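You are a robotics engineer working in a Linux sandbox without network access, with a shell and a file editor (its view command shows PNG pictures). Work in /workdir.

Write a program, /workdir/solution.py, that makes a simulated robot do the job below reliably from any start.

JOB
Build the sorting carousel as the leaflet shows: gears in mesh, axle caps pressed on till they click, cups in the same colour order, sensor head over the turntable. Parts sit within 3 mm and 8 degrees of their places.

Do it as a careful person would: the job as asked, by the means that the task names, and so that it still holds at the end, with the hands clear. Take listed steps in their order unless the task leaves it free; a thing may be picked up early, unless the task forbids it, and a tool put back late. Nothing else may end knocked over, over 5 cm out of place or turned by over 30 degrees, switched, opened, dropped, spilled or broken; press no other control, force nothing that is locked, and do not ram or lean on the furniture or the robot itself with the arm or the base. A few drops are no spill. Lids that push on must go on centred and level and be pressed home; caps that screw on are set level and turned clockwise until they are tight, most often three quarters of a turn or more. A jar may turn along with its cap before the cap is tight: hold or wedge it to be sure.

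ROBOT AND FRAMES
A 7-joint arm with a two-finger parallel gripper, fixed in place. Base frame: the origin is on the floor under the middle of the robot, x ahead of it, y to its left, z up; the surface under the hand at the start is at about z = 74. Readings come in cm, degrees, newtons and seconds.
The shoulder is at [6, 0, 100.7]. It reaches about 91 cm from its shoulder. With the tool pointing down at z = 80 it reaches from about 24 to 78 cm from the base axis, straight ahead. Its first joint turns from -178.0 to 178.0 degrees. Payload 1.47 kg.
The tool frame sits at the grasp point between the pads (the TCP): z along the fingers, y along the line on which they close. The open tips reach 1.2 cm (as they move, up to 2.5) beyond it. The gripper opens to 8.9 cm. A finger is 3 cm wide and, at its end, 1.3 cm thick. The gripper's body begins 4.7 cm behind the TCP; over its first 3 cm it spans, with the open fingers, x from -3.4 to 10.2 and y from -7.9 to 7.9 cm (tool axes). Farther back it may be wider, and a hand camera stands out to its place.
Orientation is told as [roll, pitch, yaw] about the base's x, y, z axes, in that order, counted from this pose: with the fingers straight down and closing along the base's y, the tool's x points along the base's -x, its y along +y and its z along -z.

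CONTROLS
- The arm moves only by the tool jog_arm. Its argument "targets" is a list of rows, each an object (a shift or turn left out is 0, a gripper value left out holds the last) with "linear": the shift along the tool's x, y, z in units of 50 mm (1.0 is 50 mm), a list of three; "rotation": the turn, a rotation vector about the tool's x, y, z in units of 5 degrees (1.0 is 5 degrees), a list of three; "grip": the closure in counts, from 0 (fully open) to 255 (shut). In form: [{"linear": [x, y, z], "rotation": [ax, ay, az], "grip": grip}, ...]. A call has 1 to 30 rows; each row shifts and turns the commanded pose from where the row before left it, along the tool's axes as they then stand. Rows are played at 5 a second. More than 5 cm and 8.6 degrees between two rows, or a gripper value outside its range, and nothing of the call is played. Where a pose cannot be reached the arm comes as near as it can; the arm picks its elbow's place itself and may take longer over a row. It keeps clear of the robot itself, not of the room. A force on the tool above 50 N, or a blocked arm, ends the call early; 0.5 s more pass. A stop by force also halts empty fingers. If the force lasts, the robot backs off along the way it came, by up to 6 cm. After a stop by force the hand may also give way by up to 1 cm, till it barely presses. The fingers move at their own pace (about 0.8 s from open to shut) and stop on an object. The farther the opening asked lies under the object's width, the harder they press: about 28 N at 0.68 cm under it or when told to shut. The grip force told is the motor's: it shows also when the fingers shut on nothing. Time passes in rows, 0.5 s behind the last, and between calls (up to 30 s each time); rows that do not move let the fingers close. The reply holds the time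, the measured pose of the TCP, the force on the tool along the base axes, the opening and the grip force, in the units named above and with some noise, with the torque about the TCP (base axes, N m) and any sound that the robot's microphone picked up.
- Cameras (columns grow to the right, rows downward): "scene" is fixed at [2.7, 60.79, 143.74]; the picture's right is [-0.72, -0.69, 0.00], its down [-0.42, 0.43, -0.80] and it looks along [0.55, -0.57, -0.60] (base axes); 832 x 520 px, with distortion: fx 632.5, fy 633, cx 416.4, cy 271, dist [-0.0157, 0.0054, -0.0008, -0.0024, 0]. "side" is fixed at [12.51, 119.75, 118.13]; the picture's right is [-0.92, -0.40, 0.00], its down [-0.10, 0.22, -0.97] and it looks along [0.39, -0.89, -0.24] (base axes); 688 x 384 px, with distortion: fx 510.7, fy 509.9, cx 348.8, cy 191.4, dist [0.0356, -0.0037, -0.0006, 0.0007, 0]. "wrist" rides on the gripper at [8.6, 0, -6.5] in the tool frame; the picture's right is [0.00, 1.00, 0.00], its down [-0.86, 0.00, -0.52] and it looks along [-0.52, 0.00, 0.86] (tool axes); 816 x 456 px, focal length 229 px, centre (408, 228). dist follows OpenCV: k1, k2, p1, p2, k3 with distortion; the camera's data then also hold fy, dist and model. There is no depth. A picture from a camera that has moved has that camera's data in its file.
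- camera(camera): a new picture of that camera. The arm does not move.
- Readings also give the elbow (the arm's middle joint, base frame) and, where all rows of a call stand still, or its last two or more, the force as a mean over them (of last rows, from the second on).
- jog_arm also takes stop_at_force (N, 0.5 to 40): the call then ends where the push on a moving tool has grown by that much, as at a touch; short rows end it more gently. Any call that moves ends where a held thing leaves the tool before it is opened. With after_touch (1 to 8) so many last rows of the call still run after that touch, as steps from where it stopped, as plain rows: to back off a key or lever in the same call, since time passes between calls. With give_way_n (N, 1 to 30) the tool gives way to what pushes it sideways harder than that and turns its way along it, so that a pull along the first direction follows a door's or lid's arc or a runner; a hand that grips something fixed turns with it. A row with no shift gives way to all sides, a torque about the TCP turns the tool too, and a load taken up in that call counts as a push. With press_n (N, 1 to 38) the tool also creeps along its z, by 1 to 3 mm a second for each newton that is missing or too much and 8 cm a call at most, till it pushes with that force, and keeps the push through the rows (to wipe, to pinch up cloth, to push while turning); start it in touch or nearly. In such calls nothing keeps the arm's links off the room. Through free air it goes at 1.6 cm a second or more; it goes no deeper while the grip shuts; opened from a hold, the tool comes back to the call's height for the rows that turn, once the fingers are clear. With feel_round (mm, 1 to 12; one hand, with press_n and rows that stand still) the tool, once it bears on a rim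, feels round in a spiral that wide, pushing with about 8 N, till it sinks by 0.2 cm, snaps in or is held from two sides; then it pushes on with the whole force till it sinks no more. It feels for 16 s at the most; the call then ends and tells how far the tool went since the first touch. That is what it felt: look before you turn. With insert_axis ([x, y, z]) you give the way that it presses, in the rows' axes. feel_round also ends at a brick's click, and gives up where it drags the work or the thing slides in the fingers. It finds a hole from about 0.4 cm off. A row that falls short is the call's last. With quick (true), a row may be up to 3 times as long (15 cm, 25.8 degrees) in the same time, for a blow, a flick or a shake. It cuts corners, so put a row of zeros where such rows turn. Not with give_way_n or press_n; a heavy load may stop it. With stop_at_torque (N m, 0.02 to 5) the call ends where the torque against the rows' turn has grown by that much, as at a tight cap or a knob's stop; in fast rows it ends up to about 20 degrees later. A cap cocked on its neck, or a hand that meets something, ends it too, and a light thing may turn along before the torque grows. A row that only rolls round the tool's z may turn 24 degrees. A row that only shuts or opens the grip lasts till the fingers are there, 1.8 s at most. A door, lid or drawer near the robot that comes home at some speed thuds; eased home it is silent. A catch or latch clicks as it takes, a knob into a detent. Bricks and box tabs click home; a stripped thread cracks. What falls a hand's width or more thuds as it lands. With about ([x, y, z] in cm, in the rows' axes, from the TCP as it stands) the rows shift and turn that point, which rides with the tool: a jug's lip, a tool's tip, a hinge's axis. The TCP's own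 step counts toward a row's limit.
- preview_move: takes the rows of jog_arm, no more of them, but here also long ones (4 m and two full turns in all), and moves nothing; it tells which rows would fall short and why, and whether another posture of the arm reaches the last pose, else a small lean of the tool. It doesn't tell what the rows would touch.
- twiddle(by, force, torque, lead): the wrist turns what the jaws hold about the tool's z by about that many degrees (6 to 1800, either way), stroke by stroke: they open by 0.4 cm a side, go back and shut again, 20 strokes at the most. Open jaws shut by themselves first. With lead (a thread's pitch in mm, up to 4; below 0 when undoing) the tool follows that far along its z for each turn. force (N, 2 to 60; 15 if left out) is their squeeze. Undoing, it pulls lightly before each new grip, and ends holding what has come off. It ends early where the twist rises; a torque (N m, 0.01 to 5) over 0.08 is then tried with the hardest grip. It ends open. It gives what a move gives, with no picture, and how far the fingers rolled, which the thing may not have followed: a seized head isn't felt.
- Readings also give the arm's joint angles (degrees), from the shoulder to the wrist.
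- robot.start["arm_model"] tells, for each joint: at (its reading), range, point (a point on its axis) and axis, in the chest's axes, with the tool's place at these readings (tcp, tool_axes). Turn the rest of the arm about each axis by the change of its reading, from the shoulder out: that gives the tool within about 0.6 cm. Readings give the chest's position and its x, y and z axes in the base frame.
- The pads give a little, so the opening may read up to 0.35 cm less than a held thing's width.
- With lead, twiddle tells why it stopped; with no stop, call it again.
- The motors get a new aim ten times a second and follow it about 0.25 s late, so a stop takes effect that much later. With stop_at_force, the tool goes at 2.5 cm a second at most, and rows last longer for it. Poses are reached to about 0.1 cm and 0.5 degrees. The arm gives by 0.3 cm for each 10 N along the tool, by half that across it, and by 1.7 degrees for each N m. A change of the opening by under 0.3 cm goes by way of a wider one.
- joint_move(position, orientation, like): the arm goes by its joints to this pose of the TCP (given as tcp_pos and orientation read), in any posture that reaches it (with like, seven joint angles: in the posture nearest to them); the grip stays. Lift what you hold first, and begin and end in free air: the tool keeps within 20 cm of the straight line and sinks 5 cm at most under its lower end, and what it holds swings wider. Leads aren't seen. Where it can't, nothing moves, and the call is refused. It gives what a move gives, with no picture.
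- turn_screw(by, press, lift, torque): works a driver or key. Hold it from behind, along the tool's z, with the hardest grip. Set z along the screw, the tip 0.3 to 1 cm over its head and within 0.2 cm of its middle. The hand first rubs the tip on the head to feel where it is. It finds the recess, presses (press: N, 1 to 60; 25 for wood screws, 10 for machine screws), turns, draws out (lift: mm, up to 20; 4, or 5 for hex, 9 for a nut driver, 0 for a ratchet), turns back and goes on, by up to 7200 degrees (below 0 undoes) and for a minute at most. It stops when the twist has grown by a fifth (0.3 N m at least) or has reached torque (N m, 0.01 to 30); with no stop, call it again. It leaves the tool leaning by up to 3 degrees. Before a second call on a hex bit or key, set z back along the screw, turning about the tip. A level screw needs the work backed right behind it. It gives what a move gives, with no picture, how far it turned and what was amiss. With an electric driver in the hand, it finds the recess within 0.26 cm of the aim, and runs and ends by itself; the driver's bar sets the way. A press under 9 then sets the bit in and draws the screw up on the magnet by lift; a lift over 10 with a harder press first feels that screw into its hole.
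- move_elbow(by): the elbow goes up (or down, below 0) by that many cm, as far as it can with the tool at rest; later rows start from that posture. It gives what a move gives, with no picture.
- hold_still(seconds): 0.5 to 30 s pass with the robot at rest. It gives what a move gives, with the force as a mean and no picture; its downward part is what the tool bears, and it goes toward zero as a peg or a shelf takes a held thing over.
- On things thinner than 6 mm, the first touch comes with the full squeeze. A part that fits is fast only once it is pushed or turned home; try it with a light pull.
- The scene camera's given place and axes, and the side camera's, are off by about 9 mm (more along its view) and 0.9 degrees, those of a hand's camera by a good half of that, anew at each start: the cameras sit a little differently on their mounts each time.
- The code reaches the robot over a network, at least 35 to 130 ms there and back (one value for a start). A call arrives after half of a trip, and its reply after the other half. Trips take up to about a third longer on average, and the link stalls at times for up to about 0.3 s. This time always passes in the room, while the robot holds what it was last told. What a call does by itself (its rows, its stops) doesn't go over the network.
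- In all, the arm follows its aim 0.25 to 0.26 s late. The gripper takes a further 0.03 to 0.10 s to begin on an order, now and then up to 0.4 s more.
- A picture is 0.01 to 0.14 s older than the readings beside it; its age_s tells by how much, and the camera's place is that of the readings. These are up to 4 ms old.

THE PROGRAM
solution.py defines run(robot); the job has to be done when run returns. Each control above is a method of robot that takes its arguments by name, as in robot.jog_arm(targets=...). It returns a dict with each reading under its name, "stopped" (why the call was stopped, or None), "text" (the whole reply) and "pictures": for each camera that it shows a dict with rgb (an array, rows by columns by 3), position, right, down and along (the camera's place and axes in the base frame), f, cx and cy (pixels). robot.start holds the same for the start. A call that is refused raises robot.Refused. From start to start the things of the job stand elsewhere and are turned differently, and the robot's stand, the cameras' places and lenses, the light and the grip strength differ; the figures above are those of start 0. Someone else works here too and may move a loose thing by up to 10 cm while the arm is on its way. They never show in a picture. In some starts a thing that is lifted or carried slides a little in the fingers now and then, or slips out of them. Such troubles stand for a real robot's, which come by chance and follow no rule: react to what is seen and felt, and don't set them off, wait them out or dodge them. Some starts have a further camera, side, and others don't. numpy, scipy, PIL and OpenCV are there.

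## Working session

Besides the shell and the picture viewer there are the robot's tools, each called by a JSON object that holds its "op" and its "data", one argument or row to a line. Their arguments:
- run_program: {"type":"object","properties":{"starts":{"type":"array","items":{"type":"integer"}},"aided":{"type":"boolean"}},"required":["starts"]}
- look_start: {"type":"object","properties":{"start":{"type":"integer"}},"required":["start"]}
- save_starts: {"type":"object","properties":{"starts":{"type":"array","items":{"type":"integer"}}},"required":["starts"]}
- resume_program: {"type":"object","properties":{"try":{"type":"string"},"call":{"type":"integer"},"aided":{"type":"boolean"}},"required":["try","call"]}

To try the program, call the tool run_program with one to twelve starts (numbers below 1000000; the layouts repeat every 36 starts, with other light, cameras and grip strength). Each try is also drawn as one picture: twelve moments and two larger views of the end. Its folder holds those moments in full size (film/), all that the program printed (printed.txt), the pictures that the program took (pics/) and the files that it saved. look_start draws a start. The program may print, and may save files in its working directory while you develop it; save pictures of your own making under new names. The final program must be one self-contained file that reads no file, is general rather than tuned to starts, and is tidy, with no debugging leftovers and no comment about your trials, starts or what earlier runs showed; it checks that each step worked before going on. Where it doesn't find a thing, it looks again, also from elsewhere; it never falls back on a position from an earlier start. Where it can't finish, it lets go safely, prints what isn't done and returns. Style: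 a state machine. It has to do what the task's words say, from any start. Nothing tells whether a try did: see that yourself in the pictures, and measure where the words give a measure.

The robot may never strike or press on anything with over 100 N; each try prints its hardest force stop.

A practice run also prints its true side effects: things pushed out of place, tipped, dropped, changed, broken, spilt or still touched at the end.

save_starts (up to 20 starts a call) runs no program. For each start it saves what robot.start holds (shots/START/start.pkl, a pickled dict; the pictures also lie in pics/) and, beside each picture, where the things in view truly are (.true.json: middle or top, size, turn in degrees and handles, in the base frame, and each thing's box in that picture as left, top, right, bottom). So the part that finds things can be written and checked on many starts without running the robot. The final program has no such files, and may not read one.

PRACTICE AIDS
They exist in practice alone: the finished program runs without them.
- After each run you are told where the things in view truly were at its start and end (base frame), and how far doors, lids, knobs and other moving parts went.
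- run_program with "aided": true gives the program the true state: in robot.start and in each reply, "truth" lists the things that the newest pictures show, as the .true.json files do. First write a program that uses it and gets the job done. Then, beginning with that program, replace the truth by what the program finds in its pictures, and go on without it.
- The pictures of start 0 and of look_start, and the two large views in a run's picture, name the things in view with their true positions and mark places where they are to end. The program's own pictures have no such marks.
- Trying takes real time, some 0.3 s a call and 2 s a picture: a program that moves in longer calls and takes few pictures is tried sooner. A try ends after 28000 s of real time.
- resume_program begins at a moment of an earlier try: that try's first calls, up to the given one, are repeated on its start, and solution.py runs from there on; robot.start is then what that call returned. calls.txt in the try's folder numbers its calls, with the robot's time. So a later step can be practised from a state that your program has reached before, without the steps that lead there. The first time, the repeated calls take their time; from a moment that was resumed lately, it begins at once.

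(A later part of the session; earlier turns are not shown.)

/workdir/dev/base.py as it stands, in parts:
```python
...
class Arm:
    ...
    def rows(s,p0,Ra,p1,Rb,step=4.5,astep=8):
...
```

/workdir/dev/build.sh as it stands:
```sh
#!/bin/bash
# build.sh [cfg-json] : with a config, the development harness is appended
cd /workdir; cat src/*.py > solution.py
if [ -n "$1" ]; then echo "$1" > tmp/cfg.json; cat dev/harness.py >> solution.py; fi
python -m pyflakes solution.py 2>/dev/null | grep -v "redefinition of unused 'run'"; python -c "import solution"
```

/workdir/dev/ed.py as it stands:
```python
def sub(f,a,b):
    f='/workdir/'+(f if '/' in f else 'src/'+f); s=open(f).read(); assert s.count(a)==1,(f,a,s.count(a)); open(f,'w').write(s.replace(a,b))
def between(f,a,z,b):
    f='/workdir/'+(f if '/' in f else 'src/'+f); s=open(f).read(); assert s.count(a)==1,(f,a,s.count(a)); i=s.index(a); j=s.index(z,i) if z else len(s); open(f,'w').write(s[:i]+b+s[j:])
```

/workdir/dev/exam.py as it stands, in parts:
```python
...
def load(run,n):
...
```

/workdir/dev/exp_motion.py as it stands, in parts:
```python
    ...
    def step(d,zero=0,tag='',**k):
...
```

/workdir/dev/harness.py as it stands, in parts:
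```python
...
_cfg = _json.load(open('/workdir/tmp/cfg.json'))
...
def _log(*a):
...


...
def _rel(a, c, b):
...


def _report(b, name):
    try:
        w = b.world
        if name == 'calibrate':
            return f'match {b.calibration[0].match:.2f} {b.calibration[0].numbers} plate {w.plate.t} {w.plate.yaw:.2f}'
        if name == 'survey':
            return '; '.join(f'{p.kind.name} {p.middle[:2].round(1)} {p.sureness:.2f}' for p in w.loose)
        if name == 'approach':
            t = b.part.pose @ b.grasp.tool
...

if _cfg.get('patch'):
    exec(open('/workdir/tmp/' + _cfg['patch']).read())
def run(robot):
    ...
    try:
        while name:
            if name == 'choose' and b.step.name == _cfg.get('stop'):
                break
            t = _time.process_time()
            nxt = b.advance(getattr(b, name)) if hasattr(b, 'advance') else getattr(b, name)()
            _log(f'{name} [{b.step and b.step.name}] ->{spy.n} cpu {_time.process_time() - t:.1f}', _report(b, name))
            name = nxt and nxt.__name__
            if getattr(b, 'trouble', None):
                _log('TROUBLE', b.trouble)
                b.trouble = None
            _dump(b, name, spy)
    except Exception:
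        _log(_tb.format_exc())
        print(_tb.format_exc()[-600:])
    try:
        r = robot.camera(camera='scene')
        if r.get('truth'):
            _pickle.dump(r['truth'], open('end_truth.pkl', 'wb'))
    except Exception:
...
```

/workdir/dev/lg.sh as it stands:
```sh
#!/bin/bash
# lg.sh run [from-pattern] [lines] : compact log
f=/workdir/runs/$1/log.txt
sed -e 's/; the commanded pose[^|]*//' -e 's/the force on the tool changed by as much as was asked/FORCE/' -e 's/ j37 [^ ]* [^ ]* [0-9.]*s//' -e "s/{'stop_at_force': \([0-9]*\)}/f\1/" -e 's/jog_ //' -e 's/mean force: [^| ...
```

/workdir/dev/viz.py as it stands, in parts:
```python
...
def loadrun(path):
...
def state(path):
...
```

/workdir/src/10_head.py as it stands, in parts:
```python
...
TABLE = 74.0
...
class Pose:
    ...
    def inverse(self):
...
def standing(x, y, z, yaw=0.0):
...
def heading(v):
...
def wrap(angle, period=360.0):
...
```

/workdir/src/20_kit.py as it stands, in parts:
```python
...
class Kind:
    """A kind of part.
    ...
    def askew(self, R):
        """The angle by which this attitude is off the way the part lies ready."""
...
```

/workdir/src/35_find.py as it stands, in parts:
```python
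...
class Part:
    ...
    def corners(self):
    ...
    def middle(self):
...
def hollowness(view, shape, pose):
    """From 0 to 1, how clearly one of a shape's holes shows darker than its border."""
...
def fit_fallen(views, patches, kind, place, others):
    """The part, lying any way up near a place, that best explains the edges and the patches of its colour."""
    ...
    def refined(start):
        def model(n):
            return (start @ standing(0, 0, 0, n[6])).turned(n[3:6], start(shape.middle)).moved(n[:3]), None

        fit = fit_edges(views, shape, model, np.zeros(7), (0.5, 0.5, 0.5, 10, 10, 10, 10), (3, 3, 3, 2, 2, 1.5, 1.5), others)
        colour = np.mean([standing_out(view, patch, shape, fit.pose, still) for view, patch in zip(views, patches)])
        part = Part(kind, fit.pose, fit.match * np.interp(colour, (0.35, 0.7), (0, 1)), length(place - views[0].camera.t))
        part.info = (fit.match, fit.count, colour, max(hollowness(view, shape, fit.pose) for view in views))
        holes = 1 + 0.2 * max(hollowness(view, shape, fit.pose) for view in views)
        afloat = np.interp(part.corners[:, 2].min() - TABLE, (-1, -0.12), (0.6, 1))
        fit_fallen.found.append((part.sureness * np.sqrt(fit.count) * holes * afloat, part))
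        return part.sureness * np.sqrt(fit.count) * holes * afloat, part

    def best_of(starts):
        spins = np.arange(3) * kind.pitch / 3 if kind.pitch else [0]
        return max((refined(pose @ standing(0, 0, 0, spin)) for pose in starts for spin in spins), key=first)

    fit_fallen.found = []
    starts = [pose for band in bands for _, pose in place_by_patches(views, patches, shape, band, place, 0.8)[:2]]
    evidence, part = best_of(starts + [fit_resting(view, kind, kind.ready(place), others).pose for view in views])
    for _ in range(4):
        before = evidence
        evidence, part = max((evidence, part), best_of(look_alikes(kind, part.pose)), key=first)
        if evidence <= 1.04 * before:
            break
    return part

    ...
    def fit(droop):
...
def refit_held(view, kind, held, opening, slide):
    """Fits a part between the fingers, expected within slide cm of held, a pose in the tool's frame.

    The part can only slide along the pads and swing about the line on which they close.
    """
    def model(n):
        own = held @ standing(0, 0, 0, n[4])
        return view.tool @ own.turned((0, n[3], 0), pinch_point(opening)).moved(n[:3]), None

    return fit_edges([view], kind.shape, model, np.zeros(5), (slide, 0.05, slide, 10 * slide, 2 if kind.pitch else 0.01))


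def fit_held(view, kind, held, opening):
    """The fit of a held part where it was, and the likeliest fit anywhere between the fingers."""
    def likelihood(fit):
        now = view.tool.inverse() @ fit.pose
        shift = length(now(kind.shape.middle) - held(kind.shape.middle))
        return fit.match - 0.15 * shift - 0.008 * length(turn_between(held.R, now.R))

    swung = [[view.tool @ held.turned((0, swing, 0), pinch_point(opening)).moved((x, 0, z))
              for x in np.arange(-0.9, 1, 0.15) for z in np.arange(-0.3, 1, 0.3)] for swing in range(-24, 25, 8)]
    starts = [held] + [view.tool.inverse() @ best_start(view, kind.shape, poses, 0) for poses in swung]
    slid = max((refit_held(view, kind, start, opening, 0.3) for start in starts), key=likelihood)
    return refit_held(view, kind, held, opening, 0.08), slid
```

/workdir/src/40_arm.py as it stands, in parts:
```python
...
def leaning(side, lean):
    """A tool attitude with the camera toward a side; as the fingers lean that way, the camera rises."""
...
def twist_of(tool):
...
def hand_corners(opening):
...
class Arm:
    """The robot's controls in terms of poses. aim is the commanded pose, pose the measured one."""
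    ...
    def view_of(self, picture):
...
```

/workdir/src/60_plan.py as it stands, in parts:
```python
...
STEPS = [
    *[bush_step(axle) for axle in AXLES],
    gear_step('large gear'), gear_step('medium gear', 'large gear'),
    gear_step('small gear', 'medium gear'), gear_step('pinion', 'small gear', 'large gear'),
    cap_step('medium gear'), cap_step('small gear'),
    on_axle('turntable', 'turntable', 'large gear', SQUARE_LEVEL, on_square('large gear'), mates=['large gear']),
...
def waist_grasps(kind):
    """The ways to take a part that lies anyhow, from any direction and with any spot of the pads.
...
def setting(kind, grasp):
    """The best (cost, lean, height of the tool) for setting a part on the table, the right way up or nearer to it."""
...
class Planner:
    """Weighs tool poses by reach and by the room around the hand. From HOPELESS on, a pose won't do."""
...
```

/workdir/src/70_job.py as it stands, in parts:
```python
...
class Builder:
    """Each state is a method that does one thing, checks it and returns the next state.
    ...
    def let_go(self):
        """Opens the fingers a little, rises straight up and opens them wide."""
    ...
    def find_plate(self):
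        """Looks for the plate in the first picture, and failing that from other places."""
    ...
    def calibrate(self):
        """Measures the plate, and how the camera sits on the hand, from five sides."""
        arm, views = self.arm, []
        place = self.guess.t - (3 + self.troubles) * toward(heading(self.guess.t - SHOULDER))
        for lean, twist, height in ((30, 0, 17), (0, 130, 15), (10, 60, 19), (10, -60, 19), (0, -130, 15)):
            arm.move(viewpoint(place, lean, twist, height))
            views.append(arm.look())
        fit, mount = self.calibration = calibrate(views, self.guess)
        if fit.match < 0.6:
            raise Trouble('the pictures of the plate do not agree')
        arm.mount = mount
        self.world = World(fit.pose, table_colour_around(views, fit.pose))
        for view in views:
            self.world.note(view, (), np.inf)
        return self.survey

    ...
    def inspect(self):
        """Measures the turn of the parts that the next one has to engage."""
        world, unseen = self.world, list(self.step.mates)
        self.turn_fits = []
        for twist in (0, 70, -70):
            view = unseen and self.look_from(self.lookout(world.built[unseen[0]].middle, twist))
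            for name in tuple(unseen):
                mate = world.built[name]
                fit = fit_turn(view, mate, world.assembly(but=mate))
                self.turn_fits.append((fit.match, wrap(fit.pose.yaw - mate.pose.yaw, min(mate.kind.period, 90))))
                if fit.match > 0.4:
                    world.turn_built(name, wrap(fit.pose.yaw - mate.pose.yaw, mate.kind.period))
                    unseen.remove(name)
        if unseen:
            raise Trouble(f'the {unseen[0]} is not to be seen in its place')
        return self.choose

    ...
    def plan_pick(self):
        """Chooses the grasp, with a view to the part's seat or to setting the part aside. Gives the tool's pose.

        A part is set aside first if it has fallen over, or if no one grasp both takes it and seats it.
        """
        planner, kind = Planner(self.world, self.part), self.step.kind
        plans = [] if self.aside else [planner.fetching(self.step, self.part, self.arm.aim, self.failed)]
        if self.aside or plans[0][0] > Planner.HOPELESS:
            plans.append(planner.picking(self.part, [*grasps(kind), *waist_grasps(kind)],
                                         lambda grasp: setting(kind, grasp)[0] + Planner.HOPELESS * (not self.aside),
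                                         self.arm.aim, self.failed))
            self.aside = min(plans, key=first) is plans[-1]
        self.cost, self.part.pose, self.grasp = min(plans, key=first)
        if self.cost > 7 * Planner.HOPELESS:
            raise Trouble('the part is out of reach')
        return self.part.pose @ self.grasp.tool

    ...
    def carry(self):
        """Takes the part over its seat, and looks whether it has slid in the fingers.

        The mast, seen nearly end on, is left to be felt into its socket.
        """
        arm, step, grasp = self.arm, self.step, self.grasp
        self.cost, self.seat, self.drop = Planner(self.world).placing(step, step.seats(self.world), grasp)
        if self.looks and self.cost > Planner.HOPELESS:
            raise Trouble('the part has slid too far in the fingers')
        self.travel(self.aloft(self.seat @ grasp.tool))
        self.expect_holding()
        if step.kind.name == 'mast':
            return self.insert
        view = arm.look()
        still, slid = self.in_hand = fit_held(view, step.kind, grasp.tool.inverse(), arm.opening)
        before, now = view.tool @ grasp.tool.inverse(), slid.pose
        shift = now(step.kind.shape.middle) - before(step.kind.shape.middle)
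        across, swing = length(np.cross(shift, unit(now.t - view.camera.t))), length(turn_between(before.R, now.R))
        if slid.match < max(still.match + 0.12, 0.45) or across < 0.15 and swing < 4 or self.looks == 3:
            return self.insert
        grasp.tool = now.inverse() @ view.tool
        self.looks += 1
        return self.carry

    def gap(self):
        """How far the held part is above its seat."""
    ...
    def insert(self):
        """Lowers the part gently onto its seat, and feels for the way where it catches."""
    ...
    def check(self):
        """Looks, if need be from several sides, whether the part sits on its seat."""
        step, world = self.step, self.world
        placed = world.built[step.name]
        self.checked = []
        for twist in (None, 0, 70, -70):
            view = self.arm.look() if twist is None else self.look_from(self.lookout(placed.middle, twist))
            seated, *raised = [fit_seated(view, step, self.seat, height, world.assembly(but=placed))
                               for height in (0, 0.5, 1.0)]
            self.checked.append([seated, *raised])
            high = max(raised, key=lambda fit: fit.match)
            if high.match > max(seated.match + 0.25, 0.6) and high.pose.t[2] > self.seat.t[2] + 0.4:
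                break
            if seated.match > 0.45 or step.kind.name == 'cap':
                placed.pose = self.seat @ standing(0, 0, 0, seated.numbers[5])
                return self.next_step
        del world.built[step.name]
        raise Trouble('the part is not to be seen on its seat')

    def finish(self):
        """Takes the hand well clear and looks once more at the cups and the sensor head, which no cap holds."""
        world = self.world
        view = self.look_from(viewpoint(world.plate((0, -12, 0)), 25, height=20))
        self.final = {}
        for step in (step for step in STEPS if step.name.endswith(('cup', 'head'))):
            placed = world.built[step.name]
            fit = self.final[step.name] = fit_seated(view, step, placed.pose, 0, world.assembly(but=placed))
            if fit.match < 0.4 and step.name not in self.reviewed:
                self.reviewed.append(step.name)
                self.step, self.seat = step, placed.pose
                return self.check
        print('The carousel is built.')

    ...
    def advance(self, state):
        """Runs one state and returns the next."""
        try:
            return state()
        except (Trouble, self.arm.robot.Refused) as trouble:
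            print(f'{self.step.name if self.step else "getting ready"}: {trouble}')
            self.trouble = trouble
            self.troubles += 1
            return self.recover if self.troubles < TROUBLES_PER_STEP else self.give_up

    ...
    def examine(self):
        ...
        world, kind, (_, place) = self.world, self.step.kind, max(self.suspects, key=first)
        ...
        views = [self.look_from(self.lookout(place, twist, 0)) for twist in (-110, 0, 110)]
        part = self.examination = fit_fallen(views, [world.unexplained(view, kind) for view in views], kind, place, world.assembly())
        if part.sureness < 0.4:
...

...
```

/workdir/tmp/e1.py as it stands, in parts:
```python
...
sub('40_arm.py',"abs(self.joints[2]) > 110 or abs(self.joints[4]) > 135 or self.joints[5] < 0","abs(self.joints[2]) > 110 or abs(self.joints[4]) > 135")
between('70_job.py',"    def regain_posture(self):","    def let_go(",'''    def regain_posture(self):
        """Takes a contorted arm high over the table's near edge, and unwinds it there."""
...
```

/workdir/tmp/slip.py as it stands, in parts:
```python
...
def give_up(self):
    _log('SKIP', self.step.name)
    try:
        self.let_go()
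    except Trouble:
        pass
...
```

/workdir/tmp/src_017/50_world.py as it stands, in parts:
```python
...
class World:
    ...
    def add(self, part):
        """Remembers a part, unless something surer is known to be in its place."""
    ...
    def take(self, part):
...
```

View /workdir/tmp/a.png

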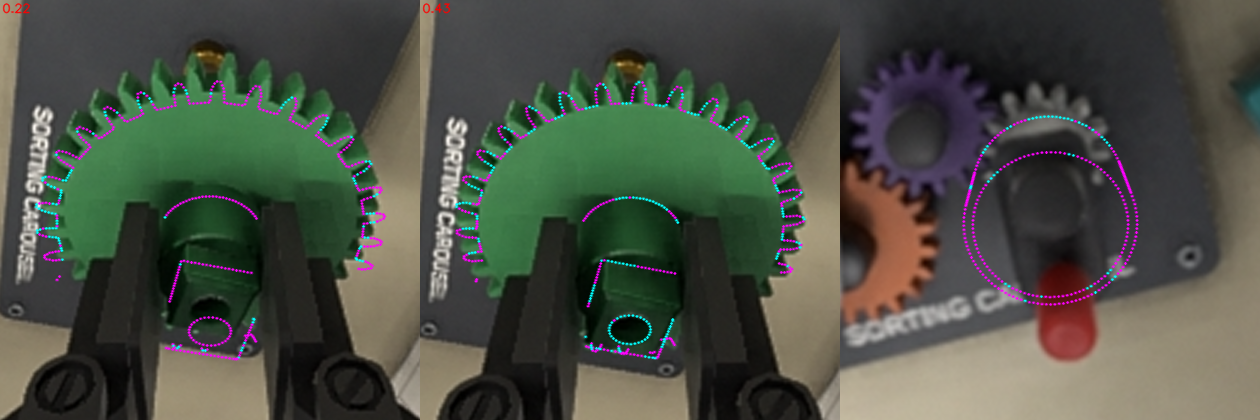

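```bash
cd /workdir && cp -r src tmp/src_019 && cat dev/exam.py && python - <<'E'
import sys; sys.path.insert(0,'dev')
from ed import *
J='70_job.py'
sub(J,'fit, mount = self.calibration = calibrate(','fit, mount = calibrate(')
sub(J,'        self.turn_fits = []\n','')
sub(J,"                self.turn_fits.append((fit.match, wrap(fit.pose.yaw - mate.pose.yaw, min(mate.kind.period, 90))))\n",'')
sub(J,'''        self.cost, self.part.pose, self.grasp = min(plans, key=first)
        if self.cost >''','''        cost, self.part.pose, self.grasp = min(plans, key=first)
        if cost >''')
sub(J,'''        self.cost, self.seat, self.drop = Planner''','''        cost, self.seat, self.drop = Planner''')
sub(J,'if self.looks and self.cost >','if self.looks and cost >')
sub(J,'still, slid = self.in_hand = fit_held','still, slid = fit_held')
sub(J,'        self.checked = []\n','')
sub(J,'            self.checked.append([seated, *raised])\n','')
sub(J,'        self.final = {}\n','')
sub(J,'fit = self.final[step.name] = fit_seated','fit = fit_seated')
sub(J,'            self.trouble = trouble\n','')
sub(J,'part = self.examination = fit_fallen','part = fit_fallen')
F='35_find.py'
sub(F,'        part.info = (fit.match, fit.count, colour, max(hollowness(view, shape, fit.pose) for view in views))\n','')
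sub(F,'        fit_fallen.found.append((part.sureness * np.sqrt(fit.count) * holes * afloat, part))\n','')
sub(F,'    fit_fallen.found = []\n','')
sub(F,'''    slid = max((refit_held(view, kind, start, opening, 0.3) for start in starts), key=likelihood)
''','''    spins = (0, -kind.pitch / 3, kind.pitch / 3) if kind.pitch else (0,)
    slid = max((refit_held(view, kind, start @ standing(0, 0, 0, spin), opening, 0.3) for start in starts for spin in spins),
               key=likelihood)
''')
sub(F,'''    The part can only slide along the pads and swing about the line on which they close.''','''    The part can slide along the pads and swing about the line on which they close; a gear can also spin a little.''')
H='dev/harness.py'
between(H,'def _report(b, name):','if _cfg.get(\'patch\')','''_rec = {}


def _watch(owner, name):
    inner = owner[name] if isinstance(owner, dict) else getattr(owner, name)

    def outer(*a, **k):
        r = inner(*a, **k)
        _rec.setdefault(name, []).append((r, a))
        return r
    owner.__setitem__(name, outer) if isinstance(owner, dict) else setattr(owner, name, outer)


for _n in ('calibrate', 'fit_turn', 'fit_held', 'fit_seated', 'fit_fallen'):
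    _watch(globals(), _n)
for _n in ('picking', 'placing'):
    _watch(Planner, _n)
_watch(Trouble, '__init__')


def _report(b, name):
    try:
        w = b.world
        last = lambda n: _rec[n][-1][0]
        if name == 'calibrate':
            return f'match {last("calibrate")[0].match:.2f} {last("calibrate")[0].numbers} plate {w.plate.t} {w.plate.yaw:.2f}'
        if name == 'survey':
            return '; '.join(f'{p.kind.name} {p.middle[:2].round(1)} {p.sureness:.2f}' for p in w.loose)
        if name in ('approach', 'rescue'):
            t = b.part.pose @ b.grasp.tool
            cost = next((r[0] for r, a in _rec['picking'] if r[2] is b.grasp), -1)
        if name == 'approach':
            return f'{b.part.middle} yaw {b.part.pose.yaw:.1f} sure {b.part.sureness:.2f} cost {cost:.2f} lean {np.degrees(np.arccos(-t.R[2, 2] * .99999)):.0f}{"ASIDE" * b.aside} twist {twist_of(t):.0f}'
        if name == 'carry':
            text = f'cost {last("placing")[0]:.2f} drop {b.drop} twist {twist_of(b.seat @ b.grasp.tool):.0f}'
            if 'fit_held' in _rec:
                h = last('fit_held')
                text += f' still {h[0].match:.2f} n={h[0].count} {h[0].numbers} slid {h[1].match:.2f} {_rel(*h, b)}'
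            return text
        if name == 'examine':
            p = last('fit_fallen')
            return f'sure {p.sureness:.2f} at {w.plate.inverse()(p.middle)} askew {p.kind.askew(p.pose.R):.0f} low {p.corners[:, 2].min() - TABLE:.2f}'
        if name == 'rescue':
            c, lean, h = setting(b.part.kind, b.grasp)
            return f'cost {cost:.2f} lean {np.degrees(np.arctan2(t.R[2, 0], -t.R[2, 2])):.0f} slant {t.R[2, 1]:.2f} twist {twist_of(t):.0f} put {c:.1f} lean {lean} askew {b.part.kind.askew(leaning(0, lean) @ b.grasp.tool.R.T):.0f}'
        if name == 'scan':
            return ' '.join(f'{s:.2f}{p.round(1)}' for s, p in sorted(b.suspects, key=first, reverse=True)[:4])
        if name in ('insert', 'snap'):
            return f'gap {b.gap():.2f}'
        if name == 'check':
            return f'match {[round(f.match, 2) for f, a in _rec["fit_seated"]]} n={_rec["fit_seated"][-3][0].count} {_rec["fit_seated"][-3][0].numbers}'
        if name == 'finish':
            return '; '.join(f'{a[1].name} {f.match:.2f}/{f.count}' for f, a in _rec['fit_seated'])
        if name == 'inspect' and b.step.mates:
            return 'match ' + ','.join(f'{f.match:.2f}' for f, a in _rec['fit_turn'])
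    except Exception as e:
        return 'no report ' + type(e).__name__[:3]
    return ''


''')
sub(H,'''            if getattr(b, 'trouble', None):
                _log('TROUBLE', b.trouble)
                b.trouble = None
''','''            for _, a in _rec.get('__init__', ()):
                _log('TROUBLE', a[1])
            _rec.clear()
''')
sub('tmp/slip.py','''    _log('SKIP', self.step.name)
''','''    _log('SKIP', self.step.name)
    if not _cfg.get('go_on'):
        return None
''')
E
dev/build.sh '{}'; cat > tmp/t5.py <<'E'
import sys,glob,re,time; sys.path.insert(0,'/workdir/dev')
from viz import *
for run in ('019_start11','019_start14','017_start19','017_start20'):
  R=f'/workdir/runs/{run}/'; prev=None
  for l in open(R+'log.txt'):
    m=re.match(r'(\w+) \[(.*?)\] ->(\d+)',l)
    if not m: continue
    if m[1]=='carry' and ('gear' in m[2] or 'pinion' in m[2]) and not m[2].startswith(('cap','bush')):
        try: v=loadrun(R+f'v{int(m[3]):03d}.pkl')
        except Exception: continue
        b=state(R+f's{prev:03d}.pkl'); t=time.time()
        h=fit_held(v,b.step.kind,b.grasp.tool.inverse(),b.arm.opening)
        print(run,m[2],f'{h[0].match:.2f} {h[1].match:.2f}',S._rel(*h,b),round(h[1].pose.yaw-(v.tool@b.grasp.tool.inverse()).yaw,1),f'{time.time()-t:.1f}s')
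    prev=int(m[3])
E
python tmp/t5.py
```

```text
"""exam.py RUN:N ... : replays examine at state N (the call number at which it ended)"""
import sys,glob,time; sys.path.insert(0,'/workdir/dev')
from viz import *
def load(run,n):
    R=f'/workdir/runs/{run}'; num=lambda f:int(f.split('/')[-1][1:-4])
    vf=sorted([f for f in glob.glob(R+'/v*.pkl') if num(f)<=n],key=num)[-3:]
    b=state(sorted([f for f in glob.glob(R+'/s*.pkl') if num(f)<num(vf[0])],key=num)[-1])
    place=state(f'{R}/s{n:03d}.pkl').examined
    place=place[-1] if place else max(b.suspects,key=first)[1]
    truth=[t for t in pickle.load(open(vf[1],'rb'))['truth'] or [] if length(np.array(t['centre'])-place)<5]
    return b,[loadrun(f) for f in vf],place,truth
def redo(run,n):
    b,vs,place,truth=load(run,n); k=b.step.kind; t=time.time()
    p=fit_fallen(vs,[b.world.unexplained(v,k) for v in vs],k,place,b.world.assembly())
    return b,vs,p,truth,time.time()-t
if __name__=='__main__':
    ims=[]
    for a in sys.argv[1:]:
        run,n=a.split(':'); run=run.replace('_','_start'); b,vs,p,truth,dt=redo(run,int(n)); k=p.kind
        best={}
        for ev,q in fit_fallen.found:
            key=round(k.askew(q.pose.R)/30)*30
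            best[key]=max(best.get(key,0),ev)
        print(a,k.name,f'{p.sureness:.2f}',np.round(p.info,2),p.middle.round(2),f'a{k.askew(p.pose.R):.0f}/{heading(p.pose.R[:,2]):.0f} low {p.corners[:,2].min()-TABLE:.2f} {dt:.0f}s',[(t['centre'],t.get('tilt')) for t in truth],' '.join(f'{a}:{q:.1f}' for a,q in sorted(best.items())))
        ims+=[overlay(v,k.shape,p.pose,200,text=a) for v in vs]
    grid(ims,6)
019_start11 large gear 0.22 0.83 [ 0.032 -0.042  0.623 -0.696] -2.6 4.0s
019_start11 large gear 0.80 0.81 [-0.005  0.004 -0.004 -0.172] -0.3 3.8s
019_start11 medium gear 0.90 0.91 [-0.005 -0.021  0.027 -0.   ] -0.2 2.0s
019_start11 small gear 0.95 0.95 [-0.024 -0.037  0.04   0.035] 0.1 1.9s
019_start11 pinion 0.79 0.88 [-0.125 -0.023  0.186  3.392] 0.8 3.2s
019_start14 large gear 0.72 0.72 [ 0.002 -0.001  0.005 -0.129] 0.1 4.0s
019_start14 medium gear 0.83 0.85 [-0.02   0.051  0.095  0.604] -0.0 2.1s
019_start14 small gear 0.78 0.78 [ 0.044  0.025 -0.04   0.465] -0.1 1.6s
019_start14 pinion 0.77 0.88 [ 0.052 -0.06   0.109 -2.351] 0.5 3.3s
017_start19 large gear 0.82 0.83 [-0.003  0.004 -0.005 -0.135] -0.3 3.9s
017_start19 medium gear 0.12 0.93 [ 0.003 -0.021 -0.425  0.205] 0.2 2.0s
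017_start19 medium gear 0.94 0.93 [ 0.003 -0.    -0.002  0.019] 0.0 2.3s
017_start19 small gear 0.89 0.89 [ 0.011  0.007 -0.011  0.151] 0.3 1.7s
017_start19 pinion 0.83 0.84 [ 0.     0.003  0.003 -0.014] -0.6 3.0s
017_start20 large gear 0.74 0.76 [ 0.006 -0.006  0.002  0.551] -0.2 3.9s
017_start20 medium gear 0.90 0.91 [-0.006 -0.025  0.03  -0.01 ] -0.2 1.9s
017_start20 small gear 0.87 0.87 [0.004 0.002 0.002 0.351] -0.3 2.0s
017_start20 pinion 0.85 0.86 [ 0.017  0.047  0.065 -0.48 ] 0.2 3.0s
```

```bash
cd /workdir && cat > tmp/flip.py <<'E'
# uses the rescue moves to turn a part over first, then lets the program deal with it
_askew, _goal, _flipped = Kind.askew, {}, set()
def askew(self, R):
    if self.name in _goal:
        return abs(np.degrees(np.arccos(np.clip(R[2, 2], -1, 1))) - _goal[self.name])
    return _askew(self, R)
Kind.askew = askew
_choose, _examine = Builder.choose, Builder.examine
def choose(self):
    nxt = _choose(self)
    name = self.step.name
    if nxt.__name__ == 'approach' and name in _cfg['flip'] and name not in _flipped:
        _flipped.add(name)
        _goal[self.step.kind.name] = _cfg['flip'][name]
        self.aside = True
    return nxt
def examine(self):
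    nxt = _examine(self)
    kind = self.step.kind
    if kind.name in _goal and nxt.__name__ != 'scan' and (kind.askew(self.part.pose.R) < 35 or self.troubles >= 3):
        del _goal[kind.name]
        _log('TROUBLE FLIPPED')
        self.world.take(self.part)
        self.troubles = 0
        return self.search
    return nxt
def give_up(self):
    _log('SKIP', self.step.name)
    _goal.clear()
    try:
        self.let_go()
    except Trouble:
        pass
    return self.skip
def skip(self):
    STEPS.remove(self.step)
    return self.next_step
Builder.choose, Builder.examine, Builder.give_up, Builder.skip = choose, examine, give_up, skip
TROUBLES_PER_STEP = _cfg.get('troubles', 6)
E
python - <<'E'
import sys; sys.path.insert(0,'/workdir/dev')
from ed import *
between('dev/exam.py',"        best={}","        ims+=","""        print(a,k.name,f'{p.sureness:.2f}',p.middle.round(2),f'a{k.askew(p.pose.R):.0f}/{heading(p.pose.R[:,2]):.0f} low {p.corners[:,2].min()-TABLE:.2f} {dt:.0f}s',[(t['centre'],t.get('tilt')) for t in truth])
""")
E
dev/build.sh '{"patch":"flip.py","troubles":7,"flip":{"red cup":180,"yellow cup":180,"crank":180,"pinion":180,"large gear":180},"only":{"12":["bush for the large","large gear","turntable","red","yellow"],"13":["bush for the pinion","bush for the large","large gear","medium gear","small gear","pinion","crank"]}}'
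python - <<'E'
import json
c=json.load(open('/workdir/tmp/cfg.json')); del c['flip']['large gear']; c['only']['13']=['bush','large gear','medium gear','small gear','pinion','crank']; json.dump(c,open('/workdir/tmp/cfg.json','w')); print(c)
E
```

```text
{'patch': 'flip.py', 'troubles': 7, 'flip': {'red cup': 180, 'yellow cup': 180, 'crank': 180, 'pinion': 180}, 'only': {'12': ['bush for the large', 'large gear', 'turntable', 'red', 'yellow'], '13': ['bush', 'large gear', 'medium gear', 'small gear', 'pinion', 'crank']}}
```

{"op": "run_program", "data": {
  "starts": [12,13],
  "aided": true
}}

```text
start 12: the program ran to its end; ended at 842 s after 251 calls; force stops 0; side effects: none; picture: runs/020_start12/film.png
truly, at the start (base frame, cm): large gear middle [41.0, -8.5, 75.9], turned 97.0 degrees; medium gear middle [55.4, -36.2, 74.5], turned 147.0 degrees; small gear middle [43.1, -32.2, 74.5], turned 134.0 degrees; pinion middle [51.1, -19.8, 75.9], turned -57.0 degrees; brass bush middle [40.9, -19.0, 74.7], turned -12.0 degrees; brass bush middle [42.7, 21.0, 74.7], turned -146.0 degrees; brass bush middle [45.4, -18.5, 74.7], turned -160.0 degrees; brass bush middle [56.0, -28.6, 74.7], turned -124.0 degrees; turntable middle [68.6, 38.6, 75.5], turned 41.0 degrees; red sorting cup middle [41.4, 34.6, 75.2], turned 109.0 degrees; green sorting cup middle [65.6, 17.5, 75.2], turned 33.0 degrees; blue sorting cup middle [34.2, 20.3, 75.2], turned -93.0 degrees; yellow sorting cup middle [45.7, 26.7, 75.2], turned -141.0 degrees; crank handle middle [39.7, 10.4, 75.8], turned 27.0 degrees; square mast middle [34.2, -20.9, 74.7], turned 20.0 degrees; sensor head middle [33.5, -35.5, 75.2], turned -80.0 degrees
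truly, at the end (base frame, cm): large gear middle [56.0, 8.2, 78.3], turned 1.0 degrees; medium gear middle [55.4, -36.2, 74.5], turned 147.0 degrees; small gear middle [43.1, -32.2, 74.5], turned 134.0 degrees; pinion middle [51.1, -19.8, 75.9], turned -57.0 degrees; brass bush middle [40.9, -19.0, 74.7], turned -12.0 degrees; brass bush middle [56.0, 8.2, 75.7], turned -120.0 degrees; brass bush middle [45.4, -18.5, 74.7], turned -160.0 degrees; brass bush middle [56.0, -28.6, 74.7], turned -124.0 degrees; turntable middle [56.0, 8.2, 80.8], turned 0.0 degrees; red sorting cup middle [59.1, 5.1, 81.0], turned 26.0 degrees; green sorting cup middle [65.6, 17.5, 75.2], turned 33.0 degrees; blue sorting cup middle [34.2, 20.3, 75.2], turned -93.0 degrees; yellow sorting cup middle [53.0, 5.2, 81.0], turned 11.0 degrees; crank handle middle [39.7, 10.4, 75.8], turned 27.0 degrees; square mast middle [34.2, -20.9, 74.7], turned 20.0 degrees; sensor head middle [33.5, -35.5, 75.2], turned -80.0 degrees
red cup: nothing of the right width is between the fingers
The carousel is built.
real 756 calls 250

start 13: the program ran to its end; ended at 1902 s after 480 calls; force stops 0; side effects: none; picture: runs/020_start13/film.png
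truly, at the start (base frame, cm): large gear middle [68.7, -24.3, 75.9], turned 87.0 degrees; medium gear middle [55.3, -43.2, 74.5], turned -139.0 degrees; small gear middle [66.8, -39.2, 74.5], turned 86.0 degrees; pinion middle [43.5, -29.5, 75.9], turned 160.0 degrees; brass bush middle [72.5, -1.3, 74.7], turned 67.0 degrees; brass bush middle [47.4, 11.3, 74.7], turned 23.0 degrees; brass bush middle [58.8, -18.8, 74.7], turned -153.0 degrees; brass bush middle [50.1, -27.1, 74.7], turned 40.0 degrees; turntable middle [58.8, 32.0, 75.5], turned 78.0 degrees; red sorting cup middle [41.2, 40.2, 75.2], turned -57.0 degrees; green sorting cup middle [69.5, 19.5, 75.2], turned 23.0 degrees; blue sorting cup middle [47.1, 4.7, 75.2], turned 88.0 degrees; yellow sorting cup middle [44.0, 24.3, 75.2], turned 47.0 degrees; crank handle middle [44.1, -13.8, 75.8], turned 26.0 degrees; square mast middle [38.2, -23.7, 74.7], turned 0.0 degrees; sensor head middle [40.9, -38.2, 75.2], turned 157.0 degrees
truly, at the end (base frame, cm): large gear middle [61.0, 3.2, 78.3], turned -90.0 degrees; medium gear middle [59.0, -3.1, 76.9], turned 125.0 degrees; small gear middle [62.0, -6.4, 76.9], turned 63.0 degrees; pinion middle [60.2, -9.7, 78.3], turned -4.0 degrees; brass bush middle [61.0, 3.2, 75.7], turned 165.0 degrees; brass bush middle [62.0, -6.4, 75.7], turned 12.0 degrees; brass bush middle [59.0, -3.0, 75.7], turned 90.0 degrees; brass bush middle [60.2, -9.7, 75.7], turned 70.0 degrees; turntable middle [58.8, 32.0, 75.5], turned 78.0 degrees; red sorting cup middle [41.2, 40.2, 75.2], turned -57.0 degrees; green sorting cup middle [69.5, 19.5, 75.2], turned 23.0 degrees; blue sorting cup middle [47.1, 4.7, 75.2], turned 88.0 degrees; yellow sorting cup middle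 [44.0, 24.3, 75.2], turned 47.0 degrees; crank handle middle [58.7, -9.5, 81.1], turned 176.0 degrees; square mast middle [38.2, -23.7, 74.7], turned 0.0 degrees; sensor head middle [40.9, -38.2, 75.2], turned 157.0 degrees
bush for the large gear: the arm did not get there (stopped in row 7: the held thing left the tool; the commanded pose is now the measured one)
pinion: the part is not clear to see
pinion: the arm did not get there (stopped in row 19: the held thing left the tool; the commanded pose is now the measured one)
The carousel is built.
real 1962 calls 479
```

```bash
cd /workdir; dev/sum.sh 020_start12 020_start13 | cut -c1-900; grep -h "^examine" runs/020_start1[23]/log.txt | cut -c1-120
```

```text
== 020_start12
calibrate [None] ->11 cpu 2.4 match 0.92 [ 0.45 0.14 -2.83 -0.22 0.17 0.32 -0.25 0.34 0.72] plate [55.95 4.64 74. ] -89.83
bush large: <survey23> A0.82/c2.71/l10 C#31 c2.02 0.83/0.83 g0.99 K#37 [0.8 0.68 0.64]
large: A0.83/c0.13/l0 C#44 c0.00 0.73/0.75 g-0.02 K#51 [0.88 0.88 0.2]
turntable: I0.84 A0.81/c0.70/l10 C#61 c0.00 0.77/0.77 g0.01 K#68 [0.78 0.77 0.2]
red cup: I0.81 A0.79/c6.87/l36ASIDE <put_down81> E#89 0.92/a90/z-0.02 R2.83/l-6>58/a26 <put_down100> E#108 0.91/a180/z0.00 I0.83 A0.60/c0.91/l0 !!nothing of the right width is between th!! !!FLIPPED!! E#128 0.92/a0/z0.00 E#136 0.91/a179/z-0.08 R7.65/l-36>58/a86 <put_down148> E#156 0.85/a90/z-0.02 R3.64/l-6>58/a26 <put_down166> E#174 0.79/a0/z0.00 I0.83 A0.78/c0.91/l0 C#183 c1.02 0.66/0.69 g0.06 K#191 [0.9 0.44 0.3]
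yellow cup: I0.75 A0.76/c6.82/l36ASIDE <put_down204> E#212 0.88/a91/zcup] R2.94/l-7>58/a26 <put_down222> E#230 0.87/a180/zcup] I0.74 A0.65/c0.91/l0 C#241 c0.68 0.57/0.57 g0.04 K#248 [0.61 0.33 0.19]
 <finish250>
== 020_start13
calibrate [None] ->11 cpu 2.6 match 0.94 [-0.51 0.68 -0.12 0. 0.1 0.26 0.43 -0.17 -0.77] plate [60.99 -0.32 74. ] -90.12
bush large: <survey23> A0.87/c2.71/l10 C#29 c1.98 / !!the arm did not get there (stopped in ro!! E#40 0.79/a0/z0.00 A0.93/c3.18/l17 C#50 c1.96 0.87/0.87 g1.14 K#59 [0.95 0.82 0.63]
bush medium: A0.86/c0.94/l0 C#67 c0.80 0.82/0.85 g0.14 K#75 [0.89 0.53 0.49]
bush small: A0.95/c0.94/l0 C#83 c0.94 0.91/0.90 g0.27 K#90 [0.84 0.44 0.57]
bush pinion: A0.95/c0.94/l0 C#99 c0.74 0.82/0.85 g0.17 K#107 [0.84 0.43 0.56]
large: A0.86/c0.13/l0 C#116 c0.00 0.83/0.83 g-0.03 K#124 [0.91 0.9 0.24]
medium: I0.93 A0.98/c0.74/l0 C#135 c0.00 0.93/0.93 g-0.01 K#144 [0.98 0.37 0.3]
small: I0.97 A0.97/c2.68/l10 C#154 c1.75 0.93/0.92 g0.01 K#162 [0.93 0.92 0.35]
pinion: I0.96,0.90 A0.86/c8.27/l0ASIDE <put_down176> E#184 0.85/a70/z0.00 R1.96/l-10>58/a2 <put_down196> E#218 0.01/a161/z1.63 E#224 0.93/a180/z0.00 I0.94,0.93 A0.33/c0.55/l0 !!the part is not clear to see!! !!FLIPPED!! E#248 0.92/a0/z0.00 E#268 0.91/a180/z0.04 R7.17/l-48>58/a74 <put_down280> E#288 0.87/a110/z-0.01 R4.65/l-2>58/a50 <put_down298> E#306 0.89/a110/z-0.02 R4.63/l-2>58/a50 <put_down316> E#326 0.00/a1/z8.22 E#343 0.87/a0/z0.00 I0.92,0.93 A0.90/c0.51/l0 C#354 c0.25 / !!the arm did not get there (stopped in ro!! E#367 0.83/a0/z0.00 I0.92,0.91 A0.89/c0.37/l0 C#378 c0.10 0.79/0.84 g-0.03 K#388 [0.84 0.84 0.48]
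crank: I0.84 A0.82/c8.26/l0ASIDE <put_down402> E#410 0.75/a180/z0.00 R8.62/l-0>58/a122 <put_down421> E#429 0.79/a180/z-0.02 R8.62/l-0>58/a122 <put_down440> !!FLIPPED!! E#448 0.79/a0/z0.05 E#458 0.88/a0/z0.00 I0.84 A0.83/c0.72/l0 C#469 c0.30 0.86/0.82 g-0.00 K#477 [0.77 0.75 0.34]
 <finish479>
examine [red cup] ->89 cpu 14.4 sure 0.92 at [-25.21   8.88   1.96] askew 90 low -0.02
examine [red cup] ->108 cpu 14.6 sure 0.91 at [-24.83   7.99   1.19] askew 180 low 0.00
examine [red cup] ->128 cpu 13.8 sure 0.92 at [-19.51  -0.26   1.19] askew 0 low 0.00
examine [red cup] ->136 cpu 14.6 sure 0.91 at [-19.51  -0.25   1.13] askew 179 low -0.08
examine [red cup] ->156 cpu 13.9 sure 0.85 at [-24.69   9.28   1.95] askew 90 low -0.02
examine [red cup] ->174 cpu 15.4 sure 0.79 at [-24.99   8.77   1.19] askew 0 low 0.00
examine [yellow cup] ->212 cpu 15.1 sure 0.88 at [-24.15   8.92   1.96] askew 91 low -0.02
examine [yellow cup] ->230 cpu 15.9 sure 0.87 at [-25.17   8.8    1.19] askew 180 low 0.00
examine [bush for the large gear] ->40 cpu 7.7 sure 0.79 at [6.54 9.47 0.69] askew 0 low 0.00
examine [pinion] ->184 cpu 37.4 sure 0.85 at [23.01  4.68  1.5 ] askew 70 low 0.00
examine [pinion] ->218 cpu 61.3 sure 0.01 at [-12.26  -0.41   4.06] askew 161 low 1.63
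examine [pinion] ->224 cpu 38.9 sure 0.93 at [23.06  6.06  1.9 ] askew 180 low 0.00
examine [pinion] ->248 cpu 41.2 sure 0.92 at [23.05  6.06  1.9 ] askew 0 low 0.00
examine [pinion] ->268 cpu 39.6 sure 0.91 at [23.07  6.07  1.94] askew 180 low 0.04
examine [pinion] ->288 cpu 35.0 sure 0.87 at [22.56  8.03  1.48] askew 110 low -0.01
examine [pinion] ->306 cpu 38.8 sure 0.89 at [22.37  8.81  1.46] askew 110 low -0.02
examine [pinion] ->326 cpu 27.5 sure 0.00 at [-8.23 11.74 10.14] askew 1 low 8.22
examine [pinion] ->343 cpu 34.1 sure 0.87 at [23.29  4.24  1.9 ] askew 0 low 0.00
examine [pinion] ->367 cpu 40.3 sure 0.83 at [19.81  3.55  1.9 ] askew 0 low 0.00
examine [crank] ->410 cpu 36.4 sure 0.75 at [22.54  7.39  1.79] askew 180 low 0.00
examine [crank] ->429 cpu 47.3 sure 0.79 at [22.66  7.28  1.78] askew 180 low -0.02
examine [crank] ->448 cpu 46.8 sure 0.79 at [22.93  6.95  1.84] askew 0 low 0.05
examine [crank] ->458 cpu 44.3 sure 0.88 at [22.92  6.93  1.79] askew 0 low 0.00
```

```bash
cd /workdir && dev/lg.sh 020_start12 "examine \[red cup\] ->108" 14 200; dev/lg.sh 020_start13 "examine \[pinion\] ->288" 16 200; cat > tmp/t5.py <<'E'
import sys; sys.path.insert(0,'/workdir/dev')
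from viz import *
b=state('/workdir/runs/020_start13/s288.pkl'); k=b.step.kind; part=b.part
P=Planner(b.world,part); rows={}
for g in waist_grasps(k):
    t=part.pose@g.tool
    if abs(t.R[2,1])<0.4 and t.R[2,2]<-0.48 and t(hand_corners(g.width))[:,2].min()>TABLE+0.08:
        c,lean,h=setting(k,g); a=k.askew(leaning(0,lean)@g.tool.R.T)
        key=(round(np.degrees(np.arctan2(t.R[2,0],-t.R[2,2]))/4)*4,lean,round(a/4)*4)
        v=(round(g.cost+5*abs(t.R[2,1])+c,2),round(c,2),round(P.cost(t,g.width+1.4),1))
        rows[key]=min(rows.get(key,v),v)
for key,v in sorted(rows.items(),key=lambda o:o[1])[:14]: print(key,v)
E
python tmp/t5.py
```

```text
examine [red cup] ->108 cpu 14.6 sure 0.91 at [-24.83 7.99 1.19] askew 180 low 0.00
#109 16 t 346.4 [50.99, 7.51, 87.77] err [-0.02 0.15 -0.01] F [0.6, -0.1, -1.0] o 8.88 
inspect [red cup] ->110 cpu 1.1 match 0.83
choose [red cup] ->110 cpu 0.0 
#111 12 t 351.8 [63.88, 29.28, 81.8] err [ 0.01 -0.21 0.1 ] F [-0.7, 0.0, -0.3] o 5.4 
approach [red cup] ->112 cpu 3.5 [63.88 29.48 75.19] yaw 118.4 sure 0.60 cost 0.91 lean 0 twist -1
#113 3 t 355.1 [63.88, 29.5, 81.24] err [ 0. 0.02 -0.05] F [0.9, -0.5, -0.6] o 5.4 
#114 10 f8 t 357.7 [63.75, 29.55, 77.36] err [-0.13 0.07 -0.03] F [0.2, -0.8, -0.5] o 5.4 
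#115 3 t 358.9 [63.97, 29.36, 77.4] err [ 0.09 -0.12 0.01] F [0.0, 0.5, 0.2] o 5.4 
#116 3 t 360.1 [63.79, 29.43, 77.39] err [-0.09 -0.05 -0. ] F [0.1, -1.2, 0.6] o 5.4 
#117 1 t 361.5 [63.84, 29.48, 77.43] err [0.01 0.02 0.05] F [-0.9, -0.2, 0.2] o 0.0 
TROUBLE nothing of the right width is between the fingers
#118 1 t 362.7 [63.84, 29.48, 77.42] err [0.01 0.02 0.04] F [-0.1, 0.1, -0.8] o 4.68 
#119 7 t 364.7 [63.88, 29.64, 87.12] err [0.05 0.18 0.02] F [-0.5, 0.2, 0.0] o 4.68 
#120 1 t 365.9 [63.89, 29.63, 87.1] err [ 0.03 0.07 -0.01] F [0.1, -0.5, -0.6] o 8.91 
examine [pinion] ->288 cpu 35.0 sure 0.87 at [22.56 8.03 1.48] askew 110 low -0.01
#289 27 t 1097.8 [67.7, -22.68, 82.79] err [0.01 0.04 0.03] F [-0.5, 0.2, 0.6] o 5.27 
rescue [pinion] ->289 cpu 3.8 cost 4.65 lean -2 slant 0.06 twist -30 put 3.3 lean 58 askew 50
#290 4 t 1099.3 [67.73, -22.88, 81.74] err [ 0.03 -0.1 0.08] F [-0.5, 0.9, 0.2] o 5.27 
#291 10 f8 t 1101.9 [67.72, -22.93, 77.76] err [-0.01 0.06 0. ] F [0.0, -0.8, 0.0] o 5.27 
#292 1 t 1103.7 [67.74, -22.92, 77.79] err [0.01 0.03 0.03] F [0.8, 0.2, 0.3] o 3.99 
#293 18 t 1110.1 [64.37, -23.72, 87.34] err [ 0.01 0.02 -0.01] F [-0.7, 0.1, -0.4] o 3.99 
#294 6 t 1111.9 [64.57, -23.9, 79.7] err [ 0.21 -0.16 -0.05] F [0.2, 0.0, -0.1] o 3.99 
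#295 8 f4 t 1114.1 [64.24, -23.64, 76.78] err [-0.12 0.1 0.08] F [-0.2, 0.3, -0.3] o 3.99 
#296 1 t 1115.2 [64.25, -23.64, 76.8] err [-0.04 0.05 0.05] F [-0.1, 0.5, -0.7] o 4.55 
#297 7 t 1117.2 [64.22, -23.69, 87.28] err [-0.07 -0. 0.08] F [0.0, 0.8, 0.3] o 4.55 
#298 1 t 1118.4 [64.22, -23.69, 87.28] err [-0.03 0.01 0.04] F [-0.8, 0.1, -0.3] o 8.88 
put_down [pinion] ->298 cpu 2.2 
search [pinion] ->298 cpu 0.3 
#299 13 t 1122.0 [59.28, -24.76, 87.05] err [-0.07 0.04 -0.05] F [0.2, -0.7, 0.5] o 8.88 
scan [pinion] ->300 cpu 13.7 0.72[ 69.7 -22.6 76.4]
scan [pinion] ->300 cpu 0.0 0.72[ 69.7 -22.6 76.4]
(-40, 58, 16) (np.float64(2.8), np.float64(1.58), np.float64(46.8))
(-28, 58, 28) (np.float64(2.95), np.float64(1.73), np.float64(34.4))
(52, -26, 36) (np.float64(3.24), np.float64(2.27), np.float64(63.2))
(-40, 45, 28) (np.float64(3.33), np.float64(2.36), np.float64(45.6))
(-16, 58, 40) (np.float64(3.53), np.float64(2.53), np.float64(1.2))
(-28, 52, 32) (np.float64(3.69), np.float64(2.22), np.float64(28.6))
(-40, 30, 40) (np.float64(4.02), np.float64(2.8), np.float64(44.3))
(40, -26, 48) (np.float64(4.04), np.float64(3.07), np.float64(46.4))
(52, -18, 44) (np.float64(4.05), np.float64(3.06), np.float64(60.7))
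(-40, 36, 36) (np.float64(4.13), np.float64(2.41), np.float64(45.0))
(-4, 58, 52) (np.float64(4.3), np.float64(3.33), 0.0)
(-28, 36, 48) (np.float64(4.46), np.float64(3.24), np.float64(26.5))
(-40, 24, 48) (np.float64(4.55), np.float64(3.56), np.float64(43.2))
(28, -26, 60) (np.float64(4.61), np.float64(3.87), np.float64(27.6))
```

```bash
cd /workdir && cat > tmp/t5.py <<'E'
import sys; sys.path.insert(0,'/workdir/dev')
from viz import *
class R: pass
for n in range(24):
    r=R(); r.start=pickle.load(open(f'/workdir/shots/{n}/start.pkl','rb')); a=Arm(r)
    g=find_plate(a.view_of(r.start['pictures']['wrist']))
    print(n,g and (g.t[:2],round(g.yaw)),r.start['tcp_pos'],r.start['chest position'],list(r.start['pictures']))
E
python tmp/t5.py | cut -c1-130; cat tmp/drop.py | head -40
```

```text
0 (array([66.5, -0.5]), 87) [49.61, -0.15, 103.57] [0.0, -0.02, 100.71] ['scene', 'wrist', 'side']
1 (array([ 64.5, -10.5]), 93) [29.77, -31.28, 109.13] [0.02, -0.02, 100.71] ['scene', 'wrist', 'side']
2 (array([60.5, -6. ]), 87) [39.01, -3.83, 112.57] [0.01, 0.0, 100.7] ['scene', 'wrist', 'side']
3 (array([ 61.5, -11. ]), 87) [38.46, 3.91, 106.81] [-0.0, -0.02, 100.71] ['scene', 'wrist', 'side']
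4 (array([66.5,  4.5]), 87) [47.51, -13.45, 107.42] [0.0, 0.0, 100.7] ['scene', 'wrist', 'side']
5 (array([53. , 31.5]), 135) [26.99, 39.17, 109.24] [-0.0, 0.01, 100.7] ['scene', 'wrist', 'side']
6 (array([60.,  9.]), 90) [40.65, 9.37, 103.17] [0.01, 0.02, 100.69] ['scene', 'wrist', 'side']
7 (array([66. , -5.5]), 93) [36.86, -28.0, 112.35] [0.02, -0.0, 100.7] ['scene', 'wrist', 'side']
8 (array([61.5, -0.5]), 93) [43.98, 5.98, 105.81] [0.01, -0.0, 100.71] ['scene', 'wrist', 'side']
9 (array([59.5, -5.5]), 90) [33.63, -35.62, 102.25] [0.0, -0.0, 100.71] ['scene', 'wrist', 'side']
10 (array([60., 10.]), 93) [42.3, -4.48, 105.34] [-0.02, -0.02, 100.71] ['scene', 'wrist', 'side']
11 (array([65.5, 10.5]), 90) [34.55, 30.82, 110.68] [0.01, -0.01, 100.68] ['scene', 'wrist', 'side']
12 (array([55.5,  4.5]), 93) [45.77, 6.7, 102.73] [0.01, -0.02, 100.71] ['scene', 'wrist', 'side']
13 (array([61.5, -1. ]), 90) [44.59, -3.04, 112.36] [-0.01, 0.0, 100.7] ['scene', 'wrist', 'side']
14 (array([71. , -5.5]), 93) [43.41, -13.25, 110.67] [0.0, -0.01, 100.71] ['scene', 'wrist', 'side']
15 (array([56.5,  4.5]), 93) [39.14, 1.24, 109.56] [0.01, -0.01, 100.7] ['scene', 'wrist', 'side']
16 (array([60.5,  5. ]), 87) [36.75, 13.49, 108.55] [0.0, 0.01, 100.7] ['scene', 'wrist', 'side']
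17 (array([60.5, -5. ]), 90) [37.39, -4.2, 107.13] [0.01, -0.02, 100.71] ['scene', 'wrist', 'side']
18 (array([ 65.5, -10.5]), 87) [39.0, 3.58, 104.97] [-0.0, -0.02, 100.71] ['scene', 'wrist', 'side']
19 (array([60.5,  4.5]), 87) [45.12, -14.91, 108.93] [0.0, -0.01, 100.7] ['scene', 'wrist', 'side']
20 (array([55.5, -1. ]), 90) [42.09, -19.17, 104.06] [0.01, -0.01, 100.7] ['scene', 'wrist', 'side']
21 (array([56.5, -4.5]), 90) [22.38, -31.56, 109.26] [-0.0, -0.0, 100.68] ['scene', 'wrist', 'side']
22 (array([55.5, -1. ]), 87) [44.05, -11.3, 110.35] [-0.02, 0.01, 100.69] ['scene', 'wrist', 'side']
23 (array([ 60.5, -10.5]), 90) [31.52, -37.57, 107.48] [0.0, 0.0, 100.68] ['scene', 'wrist', 'side']
_rng = np.random.default_rng(int(_os.getcwd().split('start')[-1]) + _cfg.get('seed', 0)) if _logf else None
_carry, _give_up, _dropped = Builder.carry, Builder.give_up, set()
def carry(self):
    if self.step.name in _dropped or not any(self.step.name.startswith(d) for d in _cfg['drop']):
        return _carry(self)
    _dropped.add(self.step.name)
    w, arm = self.world, self.arm
    if _rng.random() < _cfg.get('on_plate', .25):
        spot = w.plate((_rng.uniform(-12, 12), _rng.uniform(-7, 3), 0))
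    else:
        spots, room = w.free_spots()
        ok = (room > 3) & (w.plate.inverse()(spots)[:, 1] > -17) & (abs(w.plate.inverse()(spots)[:, 0]) < 35)
        spot = spots[_rng.choice(np.nonzero(ok)[0])] if ok.any() else spots[room.argmax()]
    now = np.degrees(np.arctan2(arm.aim.R[2, 0], -arm.aim.R[2, 2]))
    lean = now + _rng.choice([-1, 1]) * _rng.uniform(*_cfg.get('tilt', (25, 65)))
    lean = np.clip(lean, -40, 70)
    side = heading(spot - SHOULDER) + _rng.uniform(-40, 40) + (0 if lean > 0 else _rng.choice([-100, 100]))
    tool = self.aloft(Pose(leaning(side, lean), spot + 5 * UP))
    if strain(tool) > 1:
        tool = self.aloft(Pose(leaning(heading(spot - SHOULDER), abs(lean)), spot + 5 * UP))
    self.travel(tool)
    arm.set_opening(WIDEST)
    _log('DROP', self.step.name, spot, lean - now)
    raise Trouble('dropped')
def give_up(self):
    _log('SKIP', self.step.name)
    try:
        self.let_go()
    except Trouble:
        pass
    self.world.built[self.step.name] = Part(self.step.kind, self.step.seats(self.world)[0])
    return self.next_step
Builder.carry, Builder.give_up = carry, give_up
TROUBLES_PER_STEP = 6
```

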